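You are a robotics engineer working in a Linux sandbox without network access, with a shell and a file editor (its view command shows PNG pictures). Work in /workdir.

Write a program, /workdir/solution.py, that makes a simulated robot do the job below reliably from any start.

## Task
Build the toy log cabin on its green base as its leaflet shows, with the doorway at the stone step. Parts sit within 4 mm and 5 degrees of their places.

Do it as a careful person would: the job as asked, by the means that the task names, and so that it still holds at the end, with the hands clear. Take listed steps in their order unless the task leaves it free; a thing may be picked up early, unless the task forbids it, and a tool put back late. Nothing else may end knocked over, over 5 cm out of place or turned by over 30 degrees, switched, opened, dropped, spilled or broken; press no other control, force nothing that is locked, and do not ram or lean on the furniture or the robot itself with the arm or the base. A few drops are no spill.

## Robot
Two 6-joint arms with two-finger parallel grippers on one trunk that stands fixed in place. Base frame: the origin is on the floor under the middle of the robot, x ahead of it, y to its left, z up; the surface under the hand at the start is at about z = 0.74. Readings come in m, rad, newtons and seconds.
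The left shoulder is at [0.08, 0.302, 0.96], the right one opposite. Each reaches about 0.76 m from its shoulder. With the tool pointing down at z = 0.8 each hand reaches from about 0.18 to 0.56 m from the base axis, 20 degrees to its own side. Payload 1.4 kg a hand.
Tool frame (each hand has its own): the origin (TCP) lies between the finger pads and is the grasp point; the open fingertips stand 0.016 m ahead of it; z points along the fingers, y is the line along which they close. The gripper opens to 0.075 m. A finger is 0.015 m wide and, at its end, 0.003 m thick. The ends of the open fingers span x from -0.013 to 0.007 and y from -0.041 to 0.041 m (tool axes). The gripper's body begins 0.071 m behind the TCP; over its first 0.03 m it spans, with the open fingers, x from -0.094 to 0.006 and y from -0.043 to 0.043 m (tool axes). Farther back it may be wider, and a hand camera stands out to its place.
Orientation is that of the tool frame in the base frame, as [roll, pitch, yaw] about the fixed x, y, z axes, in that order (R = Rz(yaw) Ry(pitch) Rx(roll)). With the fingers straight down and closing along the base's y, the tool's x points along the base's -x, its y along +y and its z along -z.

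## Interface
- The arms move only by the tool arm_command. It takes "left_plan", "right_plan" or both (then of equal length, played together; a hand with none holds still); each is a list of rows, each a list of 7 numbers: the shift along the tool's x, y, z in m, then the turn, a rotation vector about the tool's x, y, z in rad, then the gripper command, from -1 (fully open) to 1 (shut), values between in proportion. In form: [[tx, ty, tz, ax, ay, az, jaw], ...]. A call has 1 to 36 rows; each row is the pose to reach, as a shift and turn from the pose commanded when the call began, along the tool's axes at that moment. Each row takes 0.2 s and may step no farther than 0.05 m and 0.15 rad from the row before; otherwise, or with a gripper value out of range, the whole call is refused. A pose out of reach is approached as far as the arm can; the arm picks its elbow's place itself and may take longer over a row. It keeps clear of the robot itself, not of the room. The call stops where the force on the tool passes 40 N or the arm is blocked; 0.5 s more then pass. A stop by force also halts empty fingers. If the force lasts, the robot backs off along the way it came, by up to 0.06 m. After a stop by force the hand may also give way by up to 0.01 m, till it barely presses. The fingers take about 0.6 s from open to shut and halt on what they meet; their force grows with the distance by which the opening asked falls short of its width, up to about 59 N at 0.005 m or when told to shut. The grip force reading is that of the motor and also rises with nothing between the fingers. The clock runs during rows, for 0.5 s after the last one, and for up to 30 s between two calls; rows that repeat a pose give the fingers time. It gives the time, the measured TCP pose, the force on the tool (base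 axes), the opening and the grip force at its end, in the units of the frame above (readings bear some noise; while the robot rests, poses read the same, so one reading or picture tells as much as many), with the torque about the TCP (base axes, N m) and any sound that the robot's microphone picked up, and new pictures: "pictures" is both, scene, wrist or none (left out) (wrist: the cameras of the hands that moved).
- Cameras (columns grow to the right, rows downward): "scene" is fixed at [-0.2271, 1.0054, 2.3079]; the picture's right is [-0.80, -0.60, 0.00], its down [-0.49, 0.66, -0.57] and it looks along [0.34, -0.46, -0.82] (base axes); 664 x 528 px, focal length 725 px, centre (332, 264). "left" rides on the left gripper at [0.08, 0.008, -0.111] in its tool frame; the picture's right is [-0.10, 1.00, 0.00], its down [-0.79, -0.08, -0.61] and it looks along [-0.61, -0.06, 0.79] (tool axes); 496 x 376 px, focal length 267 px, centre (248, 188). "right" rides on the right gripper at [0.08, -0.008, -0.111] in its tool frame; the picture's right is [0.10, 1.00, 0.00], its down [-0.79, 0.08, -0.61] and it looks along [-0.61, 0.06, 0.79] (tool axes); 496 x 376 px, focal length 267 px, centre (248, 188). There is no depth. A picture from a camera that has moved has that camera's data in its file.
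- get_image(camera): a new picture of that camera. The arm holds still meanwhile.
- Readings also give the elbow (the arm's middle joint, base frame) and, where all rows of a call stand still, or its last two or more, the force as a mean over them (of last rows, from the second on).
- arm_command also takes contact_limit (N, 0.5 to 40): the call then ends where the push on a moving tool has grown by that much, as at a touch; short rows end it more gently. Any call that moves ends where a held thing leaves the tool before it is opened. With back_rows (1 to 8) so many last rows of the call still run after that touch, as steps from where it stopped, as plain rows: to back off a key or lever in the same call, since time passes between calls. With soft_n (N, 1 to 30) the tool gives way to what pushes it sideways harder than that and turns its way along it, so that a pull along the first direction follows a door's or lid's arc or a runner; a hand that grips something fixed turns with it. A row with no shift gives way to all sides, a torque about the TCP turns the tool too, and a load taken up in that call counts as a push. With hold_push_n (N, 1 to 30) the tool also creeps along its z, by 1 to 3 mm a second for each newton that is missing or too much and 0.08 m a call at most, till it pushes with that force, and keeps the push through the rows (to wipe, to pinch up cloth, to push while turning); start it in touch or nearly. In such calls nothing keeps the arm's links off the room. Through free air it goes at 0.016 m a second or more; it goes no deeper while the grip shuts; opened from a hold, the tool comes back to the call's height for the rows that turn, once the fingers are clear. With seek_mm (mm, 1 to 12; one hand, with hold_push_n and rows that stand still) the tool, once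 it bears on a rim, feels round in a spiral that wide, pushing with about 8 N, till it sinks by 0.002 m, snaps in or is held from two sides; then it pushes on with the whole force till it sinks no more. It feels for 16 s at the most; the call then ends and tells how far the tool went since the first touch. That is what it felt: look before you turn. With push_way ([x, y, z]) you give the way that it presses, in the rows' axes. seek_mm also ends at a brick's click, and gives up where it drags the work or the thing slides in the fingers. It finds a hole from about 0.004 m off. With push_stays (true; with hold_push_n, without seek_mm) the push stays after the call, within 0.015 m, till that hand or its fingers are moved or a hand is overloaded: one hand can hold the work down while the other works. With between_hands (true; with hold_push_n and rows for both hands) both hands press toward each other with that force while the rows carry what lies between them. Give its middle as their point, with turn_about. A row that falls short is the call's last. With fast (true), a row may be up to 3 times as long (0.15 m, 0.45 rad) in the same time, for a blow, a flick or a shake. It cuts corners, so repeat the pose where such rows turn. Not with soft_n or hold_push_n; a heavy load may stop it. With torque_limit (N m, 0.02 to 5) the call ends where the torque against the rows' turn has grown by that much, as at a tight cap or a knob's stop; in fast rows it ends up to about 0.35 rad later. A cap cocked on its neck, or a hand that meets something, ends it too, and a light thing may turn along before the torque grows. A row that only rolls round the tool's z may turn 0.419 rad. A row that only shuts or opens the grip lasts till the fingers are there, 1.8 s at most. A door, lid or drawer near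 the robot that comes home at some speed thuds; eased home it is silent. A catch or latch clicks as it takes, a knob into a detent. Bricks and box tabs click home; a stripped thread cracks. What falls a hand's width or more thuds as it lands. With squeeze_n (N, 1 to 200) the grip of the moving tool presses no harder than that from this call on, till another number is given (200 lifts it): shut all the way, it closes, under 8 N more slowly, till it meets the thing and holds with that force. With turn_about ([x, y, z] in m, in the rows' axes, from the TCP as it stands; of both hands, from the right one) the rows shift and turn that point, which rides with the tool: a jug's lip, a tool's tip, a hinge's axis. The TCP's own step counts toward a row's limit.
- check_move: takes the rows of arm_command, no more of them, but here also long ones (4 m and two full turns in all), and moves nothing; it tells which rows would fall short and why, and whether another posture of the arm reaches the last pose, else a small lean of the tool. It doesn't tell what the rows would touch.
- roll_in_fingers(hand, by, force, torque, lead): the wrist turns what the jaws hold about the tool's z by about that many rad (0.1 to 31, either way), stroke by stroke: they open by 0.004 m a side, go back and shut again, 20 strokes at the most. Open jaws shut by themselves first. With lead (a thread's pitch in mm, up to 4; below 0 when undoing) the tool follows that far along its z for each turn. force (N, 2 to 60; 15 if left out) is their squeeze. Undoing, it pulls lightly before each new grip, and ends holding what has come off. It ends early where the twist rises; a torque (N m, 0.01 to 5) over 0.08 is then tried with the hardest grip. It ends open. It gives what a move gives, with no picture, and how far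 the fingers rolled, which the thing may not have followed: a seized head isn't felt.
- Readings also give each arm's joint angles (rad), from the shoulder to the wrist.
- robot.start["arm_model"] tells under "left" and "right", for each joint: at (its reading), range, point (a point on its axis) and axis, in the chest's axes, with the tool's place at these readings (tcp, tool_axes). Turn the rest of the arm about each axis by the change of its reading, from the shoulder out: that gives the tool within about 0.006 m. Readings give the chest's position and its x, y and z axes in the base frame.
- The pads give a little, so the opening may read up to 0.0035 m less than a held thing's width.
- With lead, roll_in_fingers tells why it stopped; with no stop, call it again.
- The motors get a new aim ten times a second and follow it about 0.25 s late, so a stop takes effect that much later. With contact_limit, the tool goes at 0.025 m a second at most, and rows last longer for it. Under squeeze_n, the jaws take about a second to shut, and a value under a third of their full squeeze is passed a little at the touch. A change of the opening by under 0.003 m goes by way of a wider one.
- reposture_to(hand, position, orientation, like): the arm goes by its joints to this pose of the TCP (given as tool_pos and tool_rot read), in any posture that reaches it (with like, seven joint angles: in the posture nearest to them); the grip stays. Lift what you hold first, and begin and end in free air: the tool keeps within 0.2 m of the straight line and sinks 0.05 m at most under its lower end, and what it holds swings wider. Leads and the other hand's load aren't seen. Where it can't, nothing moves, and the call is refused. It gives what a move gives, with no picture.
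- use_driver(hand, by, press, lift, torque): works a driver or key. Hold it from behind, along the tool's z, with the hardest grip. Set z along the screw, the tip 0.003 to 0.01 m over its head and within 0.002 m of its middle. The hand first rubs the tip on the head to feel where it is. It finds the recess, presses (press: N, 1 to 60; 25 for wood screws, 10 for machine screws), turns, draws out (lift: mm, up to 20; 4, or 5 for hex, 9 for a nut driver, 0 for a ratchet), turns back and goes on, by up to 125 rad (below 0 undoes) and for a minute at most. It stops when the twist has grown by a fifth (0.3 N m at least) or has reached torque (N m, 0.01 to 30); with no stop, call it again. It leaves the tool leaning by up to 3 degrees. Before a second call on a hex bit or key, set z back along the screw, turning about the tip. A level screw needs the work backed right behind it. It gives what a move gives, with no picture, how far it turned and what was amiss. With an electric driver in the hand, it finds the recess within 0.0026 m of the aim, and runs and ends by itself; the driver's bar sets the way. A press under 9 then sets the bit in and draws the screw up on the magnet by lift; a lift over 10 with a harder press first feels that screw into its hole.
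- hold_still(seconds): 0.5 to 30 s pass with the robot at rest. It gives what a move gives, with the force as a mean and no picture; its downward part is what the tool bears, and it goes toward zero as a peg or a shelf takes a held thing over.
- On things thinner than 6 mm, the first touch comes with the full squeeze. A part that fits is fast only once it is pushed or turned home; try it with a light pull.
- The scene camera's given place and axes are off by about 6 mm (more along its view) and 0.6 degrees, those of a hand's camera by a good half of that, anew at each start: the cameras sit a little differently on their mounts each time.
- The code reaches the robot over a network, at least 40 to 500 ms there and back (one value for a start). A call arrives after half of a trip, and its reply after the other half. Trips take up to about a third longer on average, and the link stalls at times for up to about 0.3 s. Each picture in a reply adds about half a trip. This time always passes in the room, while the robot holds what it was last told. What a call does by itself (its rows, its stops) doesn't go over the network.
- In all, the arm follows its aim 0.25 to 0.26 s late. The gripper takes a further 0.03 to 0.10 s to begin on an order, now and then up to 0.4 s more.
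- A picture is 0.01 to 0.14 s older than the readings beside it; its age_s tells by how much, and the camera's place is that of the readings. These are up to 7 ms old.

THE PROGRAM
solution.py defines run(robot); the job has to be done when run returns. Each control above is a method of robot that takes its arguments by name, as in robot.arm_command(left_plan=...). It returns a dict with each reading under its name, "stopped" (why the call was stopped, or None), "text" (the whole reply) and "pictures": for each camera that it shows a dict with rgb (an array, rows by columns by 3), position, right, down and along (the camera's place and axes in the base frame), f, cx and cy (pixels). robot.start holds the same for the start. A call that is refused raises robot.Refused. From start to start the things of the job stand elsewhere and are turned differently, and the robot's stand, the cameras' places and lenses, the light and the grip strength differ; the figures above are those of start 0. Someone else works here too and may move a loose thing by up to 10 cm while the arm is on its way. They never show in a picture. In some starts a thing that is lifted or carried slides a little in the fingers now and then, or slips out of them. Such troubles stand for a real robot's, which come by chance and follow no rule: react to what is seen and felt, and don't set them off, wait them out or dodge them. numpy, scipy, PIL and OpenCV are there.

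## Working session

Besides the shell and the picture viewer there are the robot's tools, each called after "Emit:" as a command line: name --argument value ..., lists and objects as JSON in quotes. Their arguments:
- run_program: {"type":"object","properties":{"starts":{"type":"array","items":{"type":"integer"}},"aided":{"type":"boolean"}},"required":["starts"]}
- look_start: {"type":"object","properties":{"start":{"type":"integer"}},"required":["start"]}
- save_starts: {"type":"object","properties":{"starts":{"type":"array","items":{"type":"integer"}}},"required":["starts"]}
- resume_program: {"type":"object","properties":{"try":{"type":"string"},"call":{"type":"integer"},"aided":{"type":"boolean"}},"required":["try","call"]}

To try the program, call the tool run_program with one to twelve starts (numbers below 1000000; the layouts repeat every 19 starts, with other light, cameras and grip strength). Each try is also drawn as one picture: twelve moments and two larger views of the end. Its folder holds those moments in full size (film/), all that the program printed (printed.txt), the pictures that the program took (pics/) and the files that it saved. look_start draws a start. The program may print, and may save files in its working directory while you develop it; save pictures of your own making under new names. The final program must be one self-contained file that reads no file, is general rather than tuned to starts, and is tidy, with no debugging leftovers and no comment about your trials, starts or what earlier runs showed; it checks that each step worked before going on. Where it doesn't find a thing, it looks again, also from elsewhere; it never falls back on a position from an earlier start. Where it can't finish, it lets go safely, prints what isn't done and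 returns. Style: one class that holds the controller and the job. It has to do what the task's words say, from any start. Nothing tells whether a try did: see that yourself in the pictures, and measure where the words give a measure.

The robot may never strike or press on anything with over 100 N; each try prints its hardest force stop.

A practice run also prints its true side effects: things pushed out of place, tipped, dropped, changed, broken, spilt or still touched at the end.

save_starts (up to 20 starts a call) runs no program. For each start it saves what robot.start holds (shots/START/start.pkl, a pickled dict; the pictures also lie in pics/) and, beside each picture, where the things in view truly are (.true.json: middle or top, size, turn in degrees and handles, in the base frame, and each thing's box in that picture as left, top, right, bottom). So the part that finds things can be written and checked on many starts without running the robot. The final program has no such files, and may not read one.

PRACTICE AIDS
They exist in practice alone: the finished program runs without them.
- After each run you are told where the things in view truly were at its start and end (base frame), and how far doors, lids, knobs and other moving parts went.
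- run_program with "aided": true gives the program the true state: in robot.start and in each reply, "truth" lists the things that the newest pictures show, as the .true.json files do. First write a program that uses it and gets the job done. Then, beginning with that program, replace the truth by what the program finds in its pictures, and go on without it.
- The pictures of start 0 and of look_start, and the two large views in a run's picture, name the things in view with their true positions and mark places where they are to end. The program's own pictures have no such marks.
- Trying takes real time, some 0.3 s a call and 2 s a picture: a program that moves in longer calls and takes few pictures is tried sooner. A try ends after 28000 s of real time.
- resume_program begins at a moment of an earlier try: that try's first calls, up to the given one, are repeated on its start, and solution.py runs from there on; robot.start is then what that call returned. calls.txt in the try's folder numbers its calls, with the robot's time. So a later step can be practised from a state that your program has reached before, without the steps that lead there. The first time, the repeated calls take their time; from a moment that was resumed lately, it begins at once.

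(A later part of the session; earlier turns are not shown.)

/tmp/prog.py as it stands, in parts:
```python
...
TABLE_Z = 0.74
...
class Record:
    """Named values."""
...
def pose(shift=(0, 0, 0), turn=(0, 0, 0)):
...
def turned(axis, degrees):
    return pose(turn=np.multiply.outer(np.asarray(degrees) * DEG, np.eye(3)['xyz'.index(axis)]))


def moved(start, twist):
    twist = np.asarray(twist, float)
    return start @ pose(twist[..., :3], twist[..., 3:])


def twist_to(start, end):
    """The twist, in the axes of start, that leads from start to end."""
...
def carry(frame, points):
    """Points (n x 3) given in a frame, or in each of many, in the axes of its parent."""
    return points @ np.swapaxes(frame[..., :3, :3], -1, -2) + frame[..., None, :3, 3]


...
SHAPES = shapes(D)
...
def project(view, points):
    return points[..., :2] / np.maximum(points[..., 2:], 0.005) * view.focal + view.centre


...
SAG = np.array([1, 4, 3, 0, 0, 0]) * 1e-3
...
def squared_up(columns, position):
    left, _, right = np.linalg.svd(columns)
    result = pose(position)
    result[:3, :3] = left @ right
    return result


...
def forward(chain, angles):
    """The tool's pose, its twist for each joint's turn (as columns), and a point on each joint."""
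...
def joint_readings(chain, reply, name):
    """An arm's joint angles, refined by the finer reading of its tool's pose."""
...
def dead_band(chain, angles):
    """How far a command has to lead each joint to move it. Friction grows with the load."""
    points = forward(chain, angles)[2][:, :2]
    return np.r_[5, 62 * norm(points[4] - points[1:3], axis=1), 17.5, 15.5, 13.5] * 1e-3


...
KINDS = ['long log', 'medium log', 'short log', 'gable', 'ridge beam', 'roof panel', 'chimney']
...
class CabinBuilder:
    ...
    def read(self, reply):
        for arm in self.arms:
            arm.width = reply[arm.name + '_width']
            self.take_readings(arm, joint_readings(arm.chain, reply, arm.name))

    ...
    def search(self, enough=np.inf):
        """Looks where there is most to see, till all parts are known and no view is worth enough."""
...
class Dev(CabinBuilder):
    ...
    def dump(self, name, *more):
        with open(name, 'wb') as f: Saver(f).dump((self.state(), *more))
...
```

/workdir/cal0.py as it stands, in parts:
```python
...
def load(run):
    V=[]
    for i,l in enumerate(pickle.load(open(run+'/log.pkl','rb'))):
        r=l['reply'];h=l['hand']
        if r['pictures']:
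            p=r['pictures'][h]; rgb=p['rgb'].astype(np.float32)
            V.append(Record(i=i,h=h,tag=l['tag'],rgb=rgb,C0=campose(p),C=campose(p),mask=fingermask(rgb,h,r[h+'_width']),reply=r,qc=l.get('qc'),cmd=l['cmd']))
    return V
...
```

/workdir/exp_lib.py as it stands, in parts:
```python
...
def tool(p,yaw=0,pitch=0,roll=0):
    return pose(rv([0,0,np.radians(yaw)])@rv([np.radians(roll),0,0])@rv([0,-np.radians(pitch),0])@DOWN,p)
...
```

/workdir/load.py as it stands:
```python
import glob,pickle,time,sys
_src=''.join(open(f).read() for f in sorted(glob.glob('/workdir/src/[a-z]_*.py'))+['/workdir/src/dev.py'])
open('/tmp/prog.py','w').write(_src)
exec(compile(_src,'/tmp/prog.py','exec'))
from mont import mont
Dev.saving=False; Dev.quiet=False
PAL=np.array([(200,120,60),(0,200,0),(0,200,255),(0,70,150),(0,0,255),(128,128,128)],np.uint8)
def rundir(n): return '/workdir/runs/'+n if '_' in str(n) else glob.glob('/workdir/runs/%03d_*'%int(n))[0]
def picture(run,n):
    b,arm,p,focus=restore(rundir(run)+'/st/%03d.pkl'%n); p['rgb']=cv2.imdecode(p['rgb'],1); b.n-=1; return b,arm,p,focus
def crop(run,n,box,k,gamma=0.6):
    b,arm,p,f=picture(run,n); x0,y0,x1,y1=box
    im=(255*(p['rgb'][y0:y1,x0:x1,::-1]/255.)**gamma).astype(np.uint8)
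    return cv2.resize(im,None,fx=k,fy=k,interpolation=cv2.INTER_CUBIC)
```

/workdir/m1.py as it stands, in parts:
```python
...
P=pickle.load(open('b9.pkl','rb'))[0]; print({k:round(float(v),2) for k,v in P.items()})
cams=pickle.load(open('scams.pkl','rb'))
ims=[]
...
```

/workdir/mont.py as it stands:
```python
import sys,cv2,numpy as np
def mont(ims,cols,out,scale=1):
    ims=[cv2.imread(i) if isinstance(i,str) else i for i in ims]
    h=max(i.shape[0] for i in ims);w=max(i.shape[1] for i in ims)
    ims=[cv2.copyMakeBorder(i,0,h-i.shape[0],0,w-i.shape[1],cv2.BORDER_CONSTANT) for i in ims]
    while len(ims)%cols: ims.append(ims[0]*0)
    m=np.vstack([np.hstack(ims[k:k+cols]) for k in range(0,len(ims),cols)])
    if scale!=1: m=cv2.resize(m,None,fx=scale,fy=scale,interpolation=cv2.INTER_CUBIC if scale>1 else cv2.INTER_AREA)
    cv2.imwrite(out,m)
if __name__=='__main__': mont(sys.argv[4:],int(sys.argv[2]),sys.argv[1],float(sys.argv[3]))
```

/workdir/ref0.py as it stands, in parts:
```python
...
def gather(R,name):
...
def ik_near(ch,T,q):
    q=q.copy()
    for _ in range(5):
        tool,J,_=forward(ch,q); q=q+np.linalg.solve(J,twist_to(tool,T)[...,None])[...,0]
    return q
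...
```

```bash
cd /workdir && cat > ref1.py <<'EOF'
from ref0 import *
for R,name in (('012_start5','left'),('012_start5','right'),('012_start3','right')):
    ch,o=gather(R,name); T0=pickle.load(open('/tmp/T0_%s_%s.pkl'%(R,name),'rb'))
    Q=np.array([x.q for x in o]); TT=np.array([x.T for x in o]); TAU=np.array([x.tau for x in o])
    d=ik_near(ch,T0@TT,Q)-Q
    print(R,name)
    for j in range(6):
        A=np.c_[d[:,j],np.ones(len(d))]; c=np.linalg.lstsq(A,TAU[:,j],rcond=None)[0]; r=TAU[:,j]-A@c
        print('  j',j+1,c,'res',r.std().round(3),'tau sd',TAU[:,j].std().round(3),'d sd',(d[:,j].std()*1000).round(1),'lag1',np.corrcoef(r[1:],r[:-1])[0,1].round(2))
for x,dd in list(zip(o,d))[100:140]: print(x.n,x.rows,(dd*1000).round(0),x.tau.round(2))
EOF
python3 ref1.py
```

```text
012_start5 left
  j 1 [-34.65   0.09] res 0.288 tau sd 0.31 d sd 3.3 lag1 0.06
  j 2 [-16.46   0.34] res 0.865 tau sd 0.914 d sd 18.0 lag1 0.0
  j 3 [-96.12   0.24] res 1.108 tau sd 1.503 d sd 10.6 lag1 0.15
  j 4 [6.29 0.34] res 1.111 tau sd 1.114 d sd 13.0 lag1 0.02
  j 5 [-4.19 -0.04] res 0.144 tau sd 0.149 d sd 9.4 lag1 0.19
  j 6 [-7.24  0.03] res 0.152 tau sd 0.175 d sd 11.8 lag1 0.2
012_start5 right
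  j 1 [-24.76   0.08] res 0.264 tau sd 0.275 d sd 3.1 lag1 0.02
  j 2 [-20.05   0.03] res 1.154 tau sd 1.216 d sd 19.1 lag1 -0.15
  j 3 [-72.97  -0.23] res 1.387 tau sd 1.701 d sd 13.5 lag1 -0.0
  j 4 [ 1.93 -0.01] res 1.4 tau sd 1.4 d sd 17.8 lag1 -0.15
  j 5 [-5.67 -0.02] res 0.137 tau sd 0.151 d sd 11.2 lag1 0.0
  j 6 [-5.04  0.  ] res 0.166 tau sd 0.175 d sd 11.0 lag1 -0.05
012_start3 right
  j 1 [-40.42   0.28] res 0.515 tau sd 0.529 d sd 2.9 lag1 0.31
  j 2 [-14.54  -0.2 ] res 1.745 tau sd 1.774 d sd 22.2 lag1 0.37
  j 3 [-130.25    0.09] res 1.793 tau sd 2.431 d sd 12.6 lag1 0.31
  j 4 [-19.9    0.11] res 1.939 tau sd 1.968 d sd 17.0 lag1 0.26
  j 5 [-4.7  -0.03] res 0.174 tau sd 0.183 d sd 11.7 lag1 0.21
  j 6 [-8.48  0.07] res 0.248 tau sd 0.259 d sd 8.8 lag1 0.37
282 2 [-0. 27.  1. -3.  3.  2.] [ 0.03  0.49  2.03  2.14 -0.   -0.16]
283 2 [-0. 33. -2.  0.  3.  3.] [ 0.12 -1.71 -1.02 -0.08 -0.13  0.04]
284 2 [ 1. 36.  1. -5.  4.  1.] [ 0.29  0.6   3.17  3.44 -0.08 -0.32]
285 1 [ 2. -2.  7. -5.  3.  3.] [ 0.68  2.2   3.22  2.42 -0.18 -0.13]
286 4 [  2. -48.  11.  -4.   3.   1.] [ 0.11  2.11  1.47  0.32 -0.   -0.01]
287 2 [  1.  -5.  19. -22.   5.   2.] [ 0.25 -1.75 -2.5  -1.85 -0.19  0.25]
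288 1 [ 0. -3. -1. -0.  3.  2.] [ 0.03 -1.34 -2.06 -1.63 -0.12  0.15]
289 2 [-1. 29.  2. -5.  4.  3.] [ 0.67  0.68  2.09  2.13 -0.24 -0.16]
290 2 [-1. 34.  0. -2.  4.  1.] [-0.08 -0.92  0.51  1.24  0.05 -0.14]
291 2 [-0. 34.  7. -8.  3.  2.] [ 0.04  0.87  3.11  3.23  0.05 -0.28]
292 1 [ 2. -1.  0. -5.  4.  3.] [ 0.27  2.36  3.42  2.56  0.07 -0.22]
293 4 [  1. -48.  -2.   8.   3.   2.] [ 0.15  1.71  0.27 -0.93  0.03  0.06]
294 2 [ 1. 30.  1. -1.  5. 13.] [-0.1   0.01  1.14  1.44  0.07 -0.27]
295 2 [  0. -11.  24.  -5.   4.   3.] [-0.81 -1.87 -2.65 -2.04  0.22  0.07]
296 2 [  1.  -4.   2.  -4.   4. -11.] [ 0.13  1.37  1.81  1.29 -0.03 -0.04]
297 2 [ 1. -2. -1. -0.  4. 17.] [-0.06 -1.38 -1.8  -1.31 -0.01  0.06]
298 2 [ 1. -4.  1. -5.  4. 17.] [ 0.06  1.13  1.55  1.15  0.11 -0.21]
299 2 [ -0.  -3.  -0.  -1. -17.   4.] [-0.48 -0.04 -0.24 -0.28  0.27 -0.  ]
300 1 [ 1. -3.  1. -3.  2.  2.] [-0.36 -0.4  -1.16 -1.17  0.1   0.08]
301 2 [ 1. -4.  0. -3.  4. 19.] [ 0.33 -0.09 -0.49 -0.55 -0.11 -0.02]
302 1 [ 1. -3.  0. -3.  4. 19.] [ 0.05  0.15 -0.05 -0.16  0.02 -0.06]
303 1 [ 1. -4.  1. -3.  4. 20.] [ 0.17 -0.2  -0.26 -0.18 -0.02 -0.06]
304 1 [ 1. -4.  1. -3.  4. 20.] [ 0.07  0.39  0.07 -0.16  0.02 -0.08]
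305 1 [ 0. -4.  1. -3.  4. 20.] [ 0.32  0.   -0.28 -0.34 -0.05 -0.04]
306 1 [  1.  -4.   0.  -3.   3. -13.] [-0.03 -0.05 -0.35 -0.4  -0.04  0.14]
307 1 [ 0. -3. -0. -2.  3.  3.] [-0.01 -0.89 -1.49 -1.23 -0.12  0.18]
308 2 [ -0.  -4.   1.  -4. -18.   2.] [-0.02  0.6   0.58  0.31  0.08 -0.03]
309 1 [ 2. -3. -0. -2.  2. 18.] [-0.06 -1.24 -2.17 -1.87 -0.01  0.1 ]
310 2 [  1.  -4.   1.  -4. -13. -10.] [ 0.56 -0.01 -0.12 -0.12 -0.11  0.17]
311 2 [ 0. -4.  1. -5.  2. 12.] [ 0.46  1.11  0.92  0.39 -0.14 -0.05]
312 2 [  1.  -3.   0.  -3.   4. -14.] [ 0.27  1.4   1.82  1.3  -0.02 -0.06]
313 1 [ 1. -3.  1. -1.  4.  2.] [-0.01 -0.76 -1.51 -1.37 -0.01  0.16]
314 1 [ 0. -4.  0. -4.  3.  2.] [ 0.19  0.04 -0.39 -0.5  -0.08  0.1 ]
315 2 [-0. 32.  1. -4.  4.  2.] [ 0.   -0.49  1.49  2.21  0.02 -0.23]
316 2 [-1. 36.  0. -3.  4.  3.] [ 0.18  1.64  3.67  3.45  0.08 -0.32]
317 2 [-0. 41.  1. -2.  4.  2.] [ 0.19 -0.2   1.57  2.1  -0.04 -0.18]
318 1 [ 2. -1. -0. -4.  4.  2.] [ 0.25  1.67  2.69  2.18  0.04 -0.16]
319 4 [  2. -45.  -7.  11.   4.   2.] [-0.05  1.32 -0.1  -1.13  0.05  0.12]
320 2 [  1. -44.  24. -37.   4. -10.] [-0.36 -1.86 -4.41 -4.04 -0.    0.43]
321 2 [ -1.  -6.   2. -24.   2.  13.] [ 0.5   0.93  0.84  0.43 -0.12 -0.13]
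```

```bash
cd /workdir && cat > ref2.py <<'EOF'
from ref0 import *
def measures(ch,o,T0,R,name):
    log=open(rundir(R)+'/log.txt').read().split('\n')
    press={int(l.split()[0][1:]) for l in log if ' drive ' in l and '[0 1 0 0 0 0]' in l}
    W=np.zeros((len(o),6)); kind=np.zeros(len(o))
    for k in range(1,len(o)):
        x=o[k]
        if x.n in press or x.stopped: continue
        dq=x.q-o[k-1].q
        if abs(dq).max()<0.12:
            W[k]=np.sign(dq)*(abs(dq)>0.003)
        else:
            C=[];q=x.q
            for T in x.Ts[::-1][:7]: q=ik_near(ch,T0@T,q); C.append(q)
            C=np.array(C); dd=C[:-1]-C[1:]; s=np.sign(dd.sum(0))
            W[k]=s*((dd*s>-0.002).all(0)&(abs(dd.sum(0))>0.1)); kind[k]=1
    return W,kind
if __name__=='__main__':
  for R in sys.argv[1:]:
    for name in ('left','right'):
        ch,o=gather(R,name)
        Q=np.array([x.q for x in o]); TT=np.array([x.T for x in o]); N=np.array([x.n for x in o])
        T0=np.mean([x.tool@inv(x.T) for x in o[:20]],0); T0=squared_up(T0[:3,:3],T0[:3,3])
        W,kind=measures(ch,o,T0,R,name); Bd=np.array([dead_band(ch,q) for q in Q]); Ji=np.array([inv(x.J) for x in o])
        def res(p):
            d=(Ji@twist_to(np.array([x.tool for x in o]),moved(T0,p[:6])@TT)[...,None])[...,0]
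            return (d-W*(Bd*p[6:12]+kind[:,None]*p[12:18])+SAG*0+np.r_[0,p[18:20],0,0,0])*abs(W)*1000
        use=N<(350 if R=='012_start3' and name=='left' else 1e9)
        s=least_squares(lambda p:np.r_[res(p)[use].ravel(),p[18:]*300],np.r_[np.zeros(6),np.ones(6),np.zeros(8)],loss='soft_l1',f_scale=4,x_scale=np.r_[[1e-3]*6,[.1]*6,[1e-3]*8])
        r=res(s.x); r[W==0]=np.nan
        print(R,name,'band',s.x[6:12],'long',s.x[12:18]*1000,'sag',s.x[18:]*1000,'sd',np.nanstd(r[use&(kind==0)],0),np.nanstd(r[use&(kind==1)],0))
        print('  first',twist_to(moved(T0,s.x[:6]),squared_up(np.eye(3),[0,0,0]))[:0], (ik_near(ch,moved(T0,s.x[:6]),o[0].q))[:0])
        for k in range(0,len(o),50): print('   ',o[k].n,np.nanmedian(r[k:k+50],0),(~np.isnan(r[k:k+50])).sum(0))
        pickle.dump(moved(T0,s.x[:6]),open('/tmp/T0_%s_%s.pkl'%(R,name),'wb'))
        st=pickle.load(open('shots/%s/start.pkl'%R.split('start')[1],'rb')); q0=joint_readings(ch,st,name)
        print('   start cmd - reading',(ik_near(ch,moved(T0,s.x[:6]),q0)-q0)*1000)
EOF
python3 ref2.py 012_start5 012_start3 2>&1 | grep -v -E "Warn|first|nanmed|nanstd|var ="
```

```text
012_start5 left band [1.   1.01 0.62 1.   1.01 1.06] long [-1.8  -1.69  5.69 -0.5   1.52  1.09] sag [2.18 6.61] sd [ 2.76  3.66 11.31  8.94  4.53  4.58] [3.9  4.39 5.92 6.63 1.89 4.4 ]
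    1 [-0.93 -1.23  0.41  1.97  1.73 -1.39] [10 20 12 22  8 21]
    61 [ 0.97 -0.72  0.39 -0.91  1.2   2.63] [ 9 12 12 26  6 22]
    129 [ 0.18 -0.37  2.45  0.5   0.64  0.21] [10 16 13 19 10 24]
    232 [ 0.57 -0.61 -0.79 -0.2   0.42 -1.05] [ 8 12 10 12 13 19]
    315 [-0.61  2.32 -1.2  -1.56  0.06  0.8 ] [ 9 14 14 11  6 22]
    421 [-1.2   2.06 -5.2   3.27  1.92  0.13] [ 1  3  2  1  5 26]
   start cmd - reading [-1.1   0.86  0.15  1.17  0.87 -0.4 ]
012_start5 right band [1.13 0.92 0.63 1.32 1.02 1.06] long [-3.34 -1.59  9.27 -1.04  2.71  2.9 ] sag [3.56 8.16] sd [ 1.76  8.83 13.4   7.66  7.68  6.31] [4.47 5.58 9.35 5.53 2.6  4.59]
    2 [ 0.19 -1.11  3.64 -1.31  1.26 -0.49] [11 16 19 15  6 20]
    175 [ 0.08 -1.57  2.09 -0.07  3.5   0.01] [ 7 15 13 18  5 12]
    268 [ 0.83  1.2  -0.93 -0.3  -0.75 -0.09] [11 15 15 19 13 12]
    391 [ 0.74  2.74 -7.78  2.37  1.19 -0.22] [2 6 4 8 5 7]
   start cmd - reading [ 0.18  0.83 -0.56 -0.13  1.18 -0.44]
012_start3 left band [1.26 1.06 0.48 0.95 1.48 0.99] long [-2.77 -2.76  9.75 -0.05 -3.18  2.8 ] sag [-1.46  7.28] sd [ 2.69 21.25 11.06 12.91  7.59  2.88] [5.69 5.55 7.   6.07 2.02 3.79]
    1 [ 1.52  0.84 -3.03  3.28  1.83 -0.8 ] [14 23 19 25  9 24]
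    69 [-2.6  -1.69  3.74 -1.91  0.62 -2.39] [ 5 16 13 20  4  8]
    167 [ 0.11 -0.19  4.13  1.96 -0.85  0.22] [ 5  9 15 16 11 10]
    221 [-3.77 -1.72 -2.19 -2.98 -0.13 -0.06] [ 9 18 21 28  8 14]
    350 [   nan -26.88  -1.94  -9.28   1.47  -0.18] [ 0 21 30 23  4  7]
    400 [   0.38   86.42 -187.47   91.35    2.      1.04] [ 4 33 38 36 12 14]
    450 [   7.87   48.97 -167.09   91.67    4.12   22.65] [17 37 38 37 27 18]
    590 [  0.69  36.5  -89.74  69.16  -2.52  19.32] [ 3  9 23 14 13  7]
    803 [  3.73  71.25 -96.3   99.7   -6.61  18.74] [ 4 19 33 14 11 11]
    853 [  4.42  74.13 -98.97 101.47  -5.73  17.38] [ 2 10 19 13 10  9]
    903 [  15.47   12.47 -107.7    78.       nan   32.12] [2 5 7 4 0 2]
   start cmd - reading [ 1.38  7.71 -4.82  0.56  0.79 -1.58]
012_start3 right band [1.44 0.32 0.79 0.67 0.71 0.97] long [-1.73 15.72 -3.64  5.62  4.71  1.48] sag [ 10.52 -12.43] sd [ 2.86 23.31 12.17 13.08  5.95  3.64] [ 6.38  6.17 10.03  4.88  7.23  5.16]
    2 [-0.42 -5.53 -4.57 -7.45  6.83 -0.97] [12 23 16 16 13 24]
    115 [ 0.85 -8.65  2.73 -9.67  4.11 -3.19] [ 9 18 17 23  8 18]
    282 [ -4.59 -38.67   4.66 -12.05   3.45  -1.54] [ 2  9  9  8  2 11]
    491 [  2.56 -10.31 -10.55  -5.02   1.86  -2.07] [ 1  8 12 12  9 11]
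    541 [-3.   -5.63 -3.96 -4.16  0.42 -1.74] [ 2 10 12 17  6 17]
    611 [-2.05  3.83  7.18  8.07 -3.62 -2.18] [ 1  9 10 13 29 14]
    661 [  nan  6.97  2.2  11.49 -3.71 -2.42] [ 0 14 20 21 23  3]
    711 [  nan  6.12  4.15 12.48 -2.74 -2.85] [ 0 16 19 19 17  6]
    761 [ 3.76 -2.68 -9.72 -8.79  8.22 -1.46] [ 3  5  6 13  4  6]
   start cmd - reading [ 11.59 -17.15  10.47  -7.54  14.16   8.04]
```

```bash
cd /workdir && cat > ref3.py <<'EOF'
from ref2 import *
R,name,a,z=sys.argv[1],sys.argv[2],int(sys.argv[3]),int(sys.argv[4])
ch,o=gather(R,name)
st=pickle.load(open('shots/%s/start.pkl'%R.split('start')[1],'rb')); T0=forward(ch,joint_readings(ch,st,name))[0]
print(ch.limits.T)
log={int(l.split()[0][1:]):l for l in open(rundir(R)+'/log.txt').read().split('\n') if ' drive ' in l}
np.set_printoptions(precision=0,suppress=True,linewidth=200)
for p,x in zip(o,o[1:]):
    if a<=x.n<=z: print(x.n,x.rows,'q',x.q.round(2).tolist(),'dq',(x.q-p.q)*1000,'d',(ik_near(ch,T0@x.T,x.q)-x.q)*1000,log.get(x.n,'[')[log.get(x.n,'[').index('['):].split(']')[0])
EOF
python3 ref3.py 012_start3 right 250 300 | cut -c1-190; grep -c . runs/012_start3/calls.txt; python3 - <<'EOF'
import pickle,re,collections
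c=pickle.load(open('/workdir/runs/012_start3/calls.pkl','rb'))
k=collections.Counter()
for n,name,kw,r in c:
    for l in r['text'].split('\n'):
        key=l.split(':')[0]
        k[key[:80]]+=1
print(k)
EOF
```

```text
[[-2.48 -1.44  0.4  -1.44  0.13 -1.96]
 [ 2.92  1.96  2.95  1.44  3.01  1.96]]
252 10 q [-0.18, 0.35, 2.24, 0.22, 1.49, -0.47] dq [  104.   464.   214. -1010.  -122.  -247.] d [  2.  17.  14. -22. -14. -16.] [ 1  1  1 -1 -1 -1
253 6 q [-0.18, 0.46, 2.24, 0.13, 1.51, -0.47] dq [ -1. 109.  -1. -87.  16.   0.] d [  3.  22.  -3. -21.  17.   1.] [ 0  1  0 -1  1  0
254 2 q [-0.18, 0.45, 2.24, 0.13, 1.51, -0.47] dq [ 1. -1. -0.  0. -0.  1.] d [ 1. -1. -3. -0.  1. -0.] [
255 6 q [-0.18, 0.35, 2.2, 0.28, 1.51, -0.46] dq [   0. -103.  -42.  146.    2.    6.] d [  8. -30.  -9.  16.  15.  14.] [ 1 -1 -1  1  1  1
256 17 q [0.75, 1.04, 0.85, 1.03, 1.84, 0.73] dq [  930.   688. -1353.   752.   328.  1187.] d [ -4.  41. -10. -11.  18.  13.] [ 1  1  1 -1  1  1
257 4 q [0.72, 1.06, 0.85, 1.0, 1.84, 0.73] dq [-23.  17.  -1. -27.  -0.   4.] d [ -4.  38. -13. -10.   1.  13.] [-1  1  0 -1  0  1
258 2 q [0.72, 1.06, 0.85, 1.01, 1.83, 0.73] dq [-0.  0.  1.  9. -6. -1.] d [ -2.   2. -15.  21. -20.   2.] [ 0  0  0  1 -1  0
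259 2 q [0.72, 1.06, 0.85, 1.02, 1.83, 0.73] dq [ 1.  1. -1.  2. -4.  1.] d [ -2.   0. -12.   2. -19.  15.] [ 0  0  0  0 -1  1
260 1 q [0.72, 1.06, 0.85, 1.02, 1.83, 0.73] dq [-0. -0.  0. -0.  2. -2.] d [ -1.   2. -14.   4.  -2.   3.] [0 0 0 0 0 0
261 2 q [0.72, 1.06, 0.85, 1.01, 1.81, 0.72] dq [ -0.  -0.  -1.  -1. -13. -10.] d [ -1.   2. -13. -24. -16. -11.] [ 0  0  0 -1 -1 -1
262 2 q [0.72, 1.06, 0.85, 1.0, 1.82, 0.72] dq [ -0.  -1.   1. -17.   0.   5.] d [ -1.   2. -14. -12.   0.  14.] [ 0  0  0 -1  0  1
263 2 q [0.72, 1.06, 0.85, 1.0, 1.82, 0.72] dq [-1.  0. -0.  4. -0.  2.] d [ -1.   2. -13.  28.   1.  -1.] [0 0 0 1 0 0
264 2 q [0.72, 1.06, 0.85, 1.0, 1.82, 0.72] dq [ 0.  1. -3.  0.  0. -8.] d [ -2.   0. -11.   4.  -0. -13.] [ 0  0  0  0  0 -1
265 2 q [0.72, 1.06, 0.84, 1.02, 1.81, 0.73] dq [ 0. -0. -1. 21. -1. 11.] d [ -2.   2. -13.  12.   1.  12.] [0 0 0 1 0 1
266 2 q [0.72, 1.06, 0.84, 1.02, 1.82, 0.72] dq [-0.  0. -5. -2.  1. -6.] d [ -2.   1.  -9. -30.  -0. -14.] [ 0  0  0 -1  0 -1
267 1 q [0.72, 1.06, 0.84, 1.02, 1.82, 0.72] dq [-0. -1.  0. -0.  0. -0.] d [ -1.   2. -14.   4.   0.   1.] [0 0 0 0 0 0
268 2 q [0.72, 1.06, 0.84, 1.01, 1.82, 0.72] dq [  0.  -1.  -0. -10.  -0.   1.] d [ -2.   2. -14. -23.   0.  -0.] [ 0  0  0 -1  0  0
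269 1 q [0.72, 1.06, 0.84, 1.01, 1.82, 0.72] dq [-0. -0.  0. -2. -0. -0.] d [ -2.   2. -14.   6.   1.   1.] [0 0 0 0 0 0
270 2 q [0.72, 1.07, 0.84, 1.01, 1.81, 0.72] dq [ 0. 19. -3.  1. -0. -0.] d [ -2.  35. -11.   4.   1.   1.] [0 1 0 0 0 0
271 1 q [0.72, 1.07, 0.84, 1.01, 1.82, 0.72] dq [-1. -3.  1. -1.  0.  0.] d [ -1.   5. -15.   5.   0.   0.] [0 0 0 0 0 0
272 2 q [0.72, 1.07, 0.84, 1.01, 1.82, 0.72] dq [-0. -0. -0.  0. -0. -0.] d [ -1.   2. -13.   4.   1.   1.] [
273 6 q [0.72, 1.06, 0.75, 1.11, 1.82, 0.72] dq [ -2. -12. -91. 100.   0.  -3.] d [ -3. -35. -30.  24.   0. -14.] [-1 -1 -1  1  0 -1
274 15 q [0.16, 0.54, 1.94, 0.65, 1.6, -0.03] dq [-560. -515. 1196. -457. -211. -744.] d [ -1.  16.  15. -24. -15. -12.] [-1  1  1 -1 -1 -1
275 6 q [0.17, 0.64, 1.94, 0.58, 1.61, -0.03] dq [  5.  98.  -1. -68.   1.   0.] d [  7.  18.  -3. -20.  -1.   2.] [ 1  1  0 -1  0  0
276 2 q [0.17, 0.64, 1.94, 0.58, 1.61, -0.02] dq [-0. -1.  0.  1.  1.  1.] d [ 1. -2. -4. -1. -0.  1.] [
277 5 q [0.17, 0.55, 1.91, 0.7, 1.61, -0.01] dq [  4. -89. -28. 117.  -0.  11.] d [  3. -29. -17.  18.   1.  10.] [ 1 -1 -1  1  0  1
278 11 q [0.49, 1.01, 0.93, 1.21, 1.57, 0.5] dq [ 318.  458. -986.  513.  -37.  509.] d [  3.  23.  24. -20. -15.  11.] [ 1  1  1 -1 -1  1
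279 4 q [0.49, 1.05, 0.92, 1.21, 1.59, 0.5] dq [ -1.  43. -10.  -5.  16.  -0.] d [  0.   9.   6. -21.  14.   1.] [ 0  1  0 -1  1  0
280 2 q [0.49, 1.05, 0.91, 1.23, 1.58, 0.49] dq [ -1.  -4. -12.  22.  -5.  -1.] d [  0. -49.   8.   5. -18.   2.] [ 0 -1  0  1 -1  0
281 1 q [0.49, 1.05, 0.9, 1.23, 1.58, 0.49] dq [-0.  2. -2.  2.  1. -0.] d [-0. -5. -2.  0.  0.  2.] [0 0 0 0 0 0
282 2 q [0.49, 1.06, 0.9, 1.23, 1.58, 0.49] dq [ 1. 12. -2. -0.  1.  0.] d [-1. 26. -2.  2.  0.  1.] [0 1 0 0 0 0
283 2 q [0.49, 1.06, 0.9, 1.23, 1.58, 0.49] dq [ 1. -1.  1. -3.  0. -1.] d [-1. 33. -6.  5.  0.  2.] [0 1 0 0 0 0
284 2 q [0.49, 1.06, 0.9, 1.23, 1.58, 0.49] dq [-1.  1. -1.  3. -0.  1.] d [-0. 35. -3. -1.  1.  1.] [0 1 0 0 0 0
285 1 q [0.49, 1.06, 0.9, 1.24, 1.58, 0.49] dq [-1. -2. -7.  2.  0. -1.] d [ 0. -2.  2. -0.  0.  2.] [0 0 0 0 0 0
286 4 q [0.48, 1.06, 0.85, 1.27, 1.58, 0.49] dq [ -1.  -3. -42.  35.   1.   1.] d [  0. -47.   5.   2.   0.   1.] [ 0 -1 -1  1  0  0
287 2 q [0.48, 1.06, 0.88, 1.25, 1.58, 0.49] dq [ -0.   1.  25. -21.  -2.  -0.] d [ -0.  -5.  14. -17.   2.   2.] [ 0  0  1 -1  0  0
288 1 q [0.48, 1.06, 0.88, 1.25, 1.58, 0.49] dq [ 0. -1.  1. -3.  1.  0.] d [-1. -3. -6.  5.  0.  1.] [0 0 0 0 0 0
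289 2 q [0.49, 1.08, 0.88, 1.25, 1.58, 0.49] dq [ 1. 15. -2.  2. -0. -1.] d [-2. 29. -2. -0.  1.  2.] [0 1 0 0 0 0
290 2 q [0.49, 1.08, 0.88, 1.25, 1.58, 0.49] dq [ 1.  1. -1. -0. -0.  1.] d [-2. 33. -4.  2.  1.  1.] [0 1 0 0 0 0
291 2 q [0.49, 1.08, 0.87, 1.25, 1.58, 0.49] dq [ 0.  4. -7.  6.  1.  0.] d [-1. 34.  3. -4. -0.  1.] [0 1 0 0 0 0
292 1 q [0.49, 1.08, 0.87, 1.26, 1.58, 0.49] dq [-1. -2. -0.  2. -0. -1.] d [ 0. -1. -4. -0.  1.  2.] [0 0 0 0 0 0
293 4 q [0.49, 1.07, 0.84, 1.28, 1.58, 0.49] dq [ -0.  -6. -28.  26.   0.  -0.] d [ -0. -47.  -7.  14.   0.   1.] [ 0 -1 -1  1  0  0
294 2 q [0.48, 1.08, 0.84, 1.28, 1.58, 0.5] dq [-1.  3. -1. -2. -1.  4.] d [ 0. 30. -3.  4.  2. 12.] [0 1 0 0 0 1
295 2 q [0.48, 1.08, 0.84, 1.28, 1.58, 0.5] dq [ 0.  7.  1.  2. -0. -1.] d [ -1. -10.  19.   0.   1.   2.] [0 0 1 0 0 0
296 2 q [0.48, 1.08, 0.84, 1.28, 1.58, 0.49] dq [-1.  1. -2.  1. -0. -7.] d [  0.  -4.  -3.   1.   1. -11.] [ 0  0  0  0  0 -1
297 2 q [0.48, 1.08, 0.84, 1.28, 1.58, 0.49] dq [-0. -1.  2. -3. -0.  2.] d [-0. -2. -6.  5.  1. 16.] [0 0 0 0 0 1
298 2 q [0.48, 1.08, 0.84, 1.28, 1.58, 0.49] dq [-0.  1. -1.  2. -0.  1.] d [-0. -4. -4.  0.  1. 16.] [0 0 0 0 0 1
299 2 q [0.48, 1.08, 0.84, 1.28, 1.58, 0.49] dq [ 1. -1.  1. -2. -2. -2.] d [ -1.  -2.  -5.   4. -20.   3.] [ 0  0  0  0 -1  0
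300 1 q [0.48, 1.08, 0.84, 1.28, 1.58, 0.49] dq [-0. -0. -0. -0.  2. -0.] d [-1. -3. -4.  2. -1.  1.] [0 0 0 0 0 0
938
Counter({'clock': 938, 'left_tool_pos': 938, 'left_tool_rot': 938, 'left_contact_force': 938, 'left_moment': 938, 'left_width': 938, 'left_grasp_force': 938, 'left_joint angles': 938, 'left_elbow': 938, 'right_tool_pos': 938, 'right_tool_rot': 938, 'right_contact_force': 938, 'right_moment': 938, 'right_width': 938, 'right_grasp_force': 938, 'right_joint angles': 938, 'right_elbow': 938, 'chest position': 938, 'chest axes': 938, "left joints allow a turn about the tool's z of": 514, "right joints allow a turn about the tool's z of": 424, 'left_mean force': 59, 'right_mean force': 59, 'left hand out of reach, approached as far as the arm can': 2})
```

```bash
cd /workdir && cat > tm.py <<'EOF'
import pickle,sys,re,numpy as np
R='/workdir/runs/'+sys.argv[1]
c=pickle.load(open(R+'/calls.pkl','rb')); log=open(R+'/log.txt').read().split('\n')
seen=[float(re.search(r' ([\d.]+)s ',l).group(1)) for l in log if ' seen ' in l]
rows=[len(kw.get('left_plan',kw.get('right_plan',[]))) for n,f,kw,r in c]
clock=np.array([0]+[r['clock'] for n,f,kw,r in c]); gap=np.diff(clock)-np.array(rows)*.2-.5
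print('clock',clock[-1],'rows',sum(rows)*.2,'calls',len(c)*.5,'observe',sum(seen),'refit pics',sum(s>2.5 for s in seen),sum(s for s in seen if s>2.5),'gap total',gap.sum(),'median gap',np.median(gap))
plans={int(l.split()[0][1:]) for l in log if ' plan ' in l}
print('gap after plan',[round(gap[k],1) for k in sorted(plans) if k<len(gap)])
print('big',[(k+1,round(g,1)) for k,g in enumerate(gap) if g>4 and k not in plans])
EOF
python3 tm.py 012_start5; ls shots/3 shots/3/pics; grep -l "ridge" shots/*/pics/*.true.json | head -30; grep -l "chimney" shots/*/pics/*.true.json | wc -l; head -c 1500 top0.py
```

```text
clock 1167.6 rows 441.40000000000003 calls 231.5 observe 250.2 refit pics 15 93.0 gap total 494.69999999999993 median gap 0.30000000000004545
gap after plan [np.float64(6.2), np.float64(8.9), np.float64(5.3), np.float64(6.4), np.float64(4.8), np.float64(5.0), np.float64(4.4), np.float64(4.0), np.float64(2.5), np.float64(3.0), np.float64(4.5), np.float64(3.4), np.float64(2.7), np.float64(2.8), np.float64(7.9), np.float64(1.6), np.float64(3.1), np.float64(11.6)]
big [(208, np.float64(5.5)), (261, np.float64(8.4)), (263, np.float64(4.7)), (289, np.float64(6.6)), (296, np.float64(5.7)), (310, np.float64(5.0)), (336, np.float64(4.5)), (343, np.float64(4.7)), (394, np.float64(9.4)), (399, np.float64(7.4)), (403, np.float64(8.8)), (408, np.float64(10.5))]
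shots/3:
pics
start.pkl

shots/3/pics:
000_left.json
000_left.png
000_left.true.json
000_right.json
000_right.png
000_right.true.json
000_scene.json
000_scene.png
000_scene.true.json
0
from cal0 import *
import json
from scipy.optimize import least_squares
P=pickle.load(open('b9.pkl','rb'))[0]; S=shapes(P)
ims=[];cams={}
for i in range(19):
    s=pickle.load(open(f'shots/{i}/start.pkl','rb')); p=s['pictures']['scene']; tr=json.load(open(f'shots/{i}/pics/000_scene.true.json'))['things']
    objs=things(tr); K=np.array([p['f'],p['cx'],p['cy']]); C=campose(p); rgb=p['rgb'].astype(np.float32)
    L=classify(rgb); obs=np.stack([L==GREEN,(L==WOOD)|(L==BROWN),L==RED],-1).astype(np.float32)
    g=np.stack(np.meshgrid(np.arange(664)+.5,np.arange(528)+.5),-1)
    col=cast(K,[(S[k],inv(C)@T) for k,T in objs],g.reshape(-1,2))[2].reshape(g.shape[:2])
    pr=np.stack([col==GREEN,(col==WOOD)|(col==BROWN),col==RED],-1).astype(np.float32)[25:-25,25:-25]
    r=cv2.matchTemplate(obs,pr,cv2.TM_CCORR); loc=np.array(cv2.minMaxLoc(r)[3])-25
    C=C@twist([0,0,0,loc[1]/K[0],-loc[0]/K[0],0]); cams[i]=(K,C)
    X,Y=np.meshgrid(np.arange(.9,.1,-.002),np.arange(.65,-.55,-.002),indexing='ij')
    uv=project(K,apply(inv(C),np.stack([X,Y,0*X+.752],-1))).astype(np.float32)-.5
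    top=cv2.remap(p['rgb'][...,::-1].copy(),uv[...,0],uv[...,1],cv2.INTER_CUBIC)
    px=lambda x,y:(int((.65-y)/.002),int((.9-x)/.002))
    for y in(.3,-.3):
        for r_ in(.5,.6,.7): cv2.circle(top,px(.06,y),int(r_/.002),(0,255,255) if y>0 else (255,255,0),1,cv2.LINE_AA)
    for k,T in objs: cv2.circle(top,px(*T[:2,3]),1,(255,0,255),-1)
    cv2.putText(top,str(i),(5,25),0,.9,(255,255,255),2); ims.append(top)
    
```

```bash
cd /workdir && cat > lay0.py <<'EOF'
from load import *
import json
cams=pickle.load(open('scams.pkl','rb')); out={}; ims=[]
for i in range(19):
    s=pickle.load(open(f'shots/{i}/start.pkl','rb')); p=s['pictures']['scene']; K,C=cams[i]
    tr=json.load(open(f'shots/{i}/pics/000_scene.true.json'))['things']; L=[]
    for t in tr:
        k=t['name'].replace('cabin ',''); T=pose((*t['centre'][:2],TABLE_Z-SHAPES[k].low[2]))@turned('z',t['yaw']+90*(k=='gable'))
        if k=='base': T=T@pose((0,.01,0))
        L.append((k,T))
    X,Y=np.meshgrid(np.arange(.9,.12,-.002),np.arange(.62,-.62,-.002),indexing='ij')
    v=Record(focal=K[0],centre=K[1:]); uv=project(v,carry(inv(C),np.stack([X,Y,0*X+.752],-1))).astype(np.float32)-.5
    top=cv2.remap(p['rgb'][...,::-1].copy(),uv[...,0],uv[...,1],cv2.INTER_CUBIC)
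    for k,T in L:
        c=carry(T,SHAPES[k].corners); px=np.c_[(.62-c[:,1])/.002,(.9-c[:,0])/.002]
        cv2.polylines(top,[cv2.convexHull(px.astype(np.int32))],True,(255,0,255),1)
    for x in np.arange(.2,.9,.1):
        for y in np.arange(-.6,.61,.1): cv2.circle(top,(int((.62-y)/.002),int((.9-x)/.002)),1,(0,255,255),-1)
    cv2.putText(top,str(i),(5,25),0,.9,(255,255,255),2); ims.append(top); out[i]=L
    print(i,[sum(k==kk for k,T in L) for kk in KINDS])
pickle.dump(out,open('lay.pkl','wb'))
mont(ims[:10],3,'v/a.png'); mont(ims[10:],3,'v/b.png')
EOF
python3 lay0.py
```

```text
0 [4, 4, 4, 2, 0, 1, 0]
1 [4, 4, 4, 2, 0, 1, 0]
2 [4, 4, 4, 2, 0, 1, 0]
3 [4, 4, 4, 2, 0, 1, 0]
4 [4, 4, 3, 2, 0, 2, 0]
5 [4, 4, 4, 2, 0, 1, 0]
6 [4, 4, 4, 2, 0, 1, 0]
7 [4, 4, 4, 2, 0, 1, 0]
8 [4, 4, 4, 2, 0, 1, 0]
9 [4, 4, 4, 2, 0, 1, 0]
10 [4, 4, 4, 2, 0, 1, 0]
11 [4, 4, 4, 2, 0, 1, 0]
12 [4, 4, 4, 2, 0, 1, 0]
13 [4, 4, 4, 2, 0, 1, 0]
14 [4, 4, 4, 2, 0, 1, 0]
15 [4, 4, 4, 2, 0, 1, 0]
16 [4, 4, 4, 2, 0, 1, 0]
17 [4, 4, 4, 2, 0, 1, 0]
18 [4, 4, 4, 2, 0, 1, 0]
```

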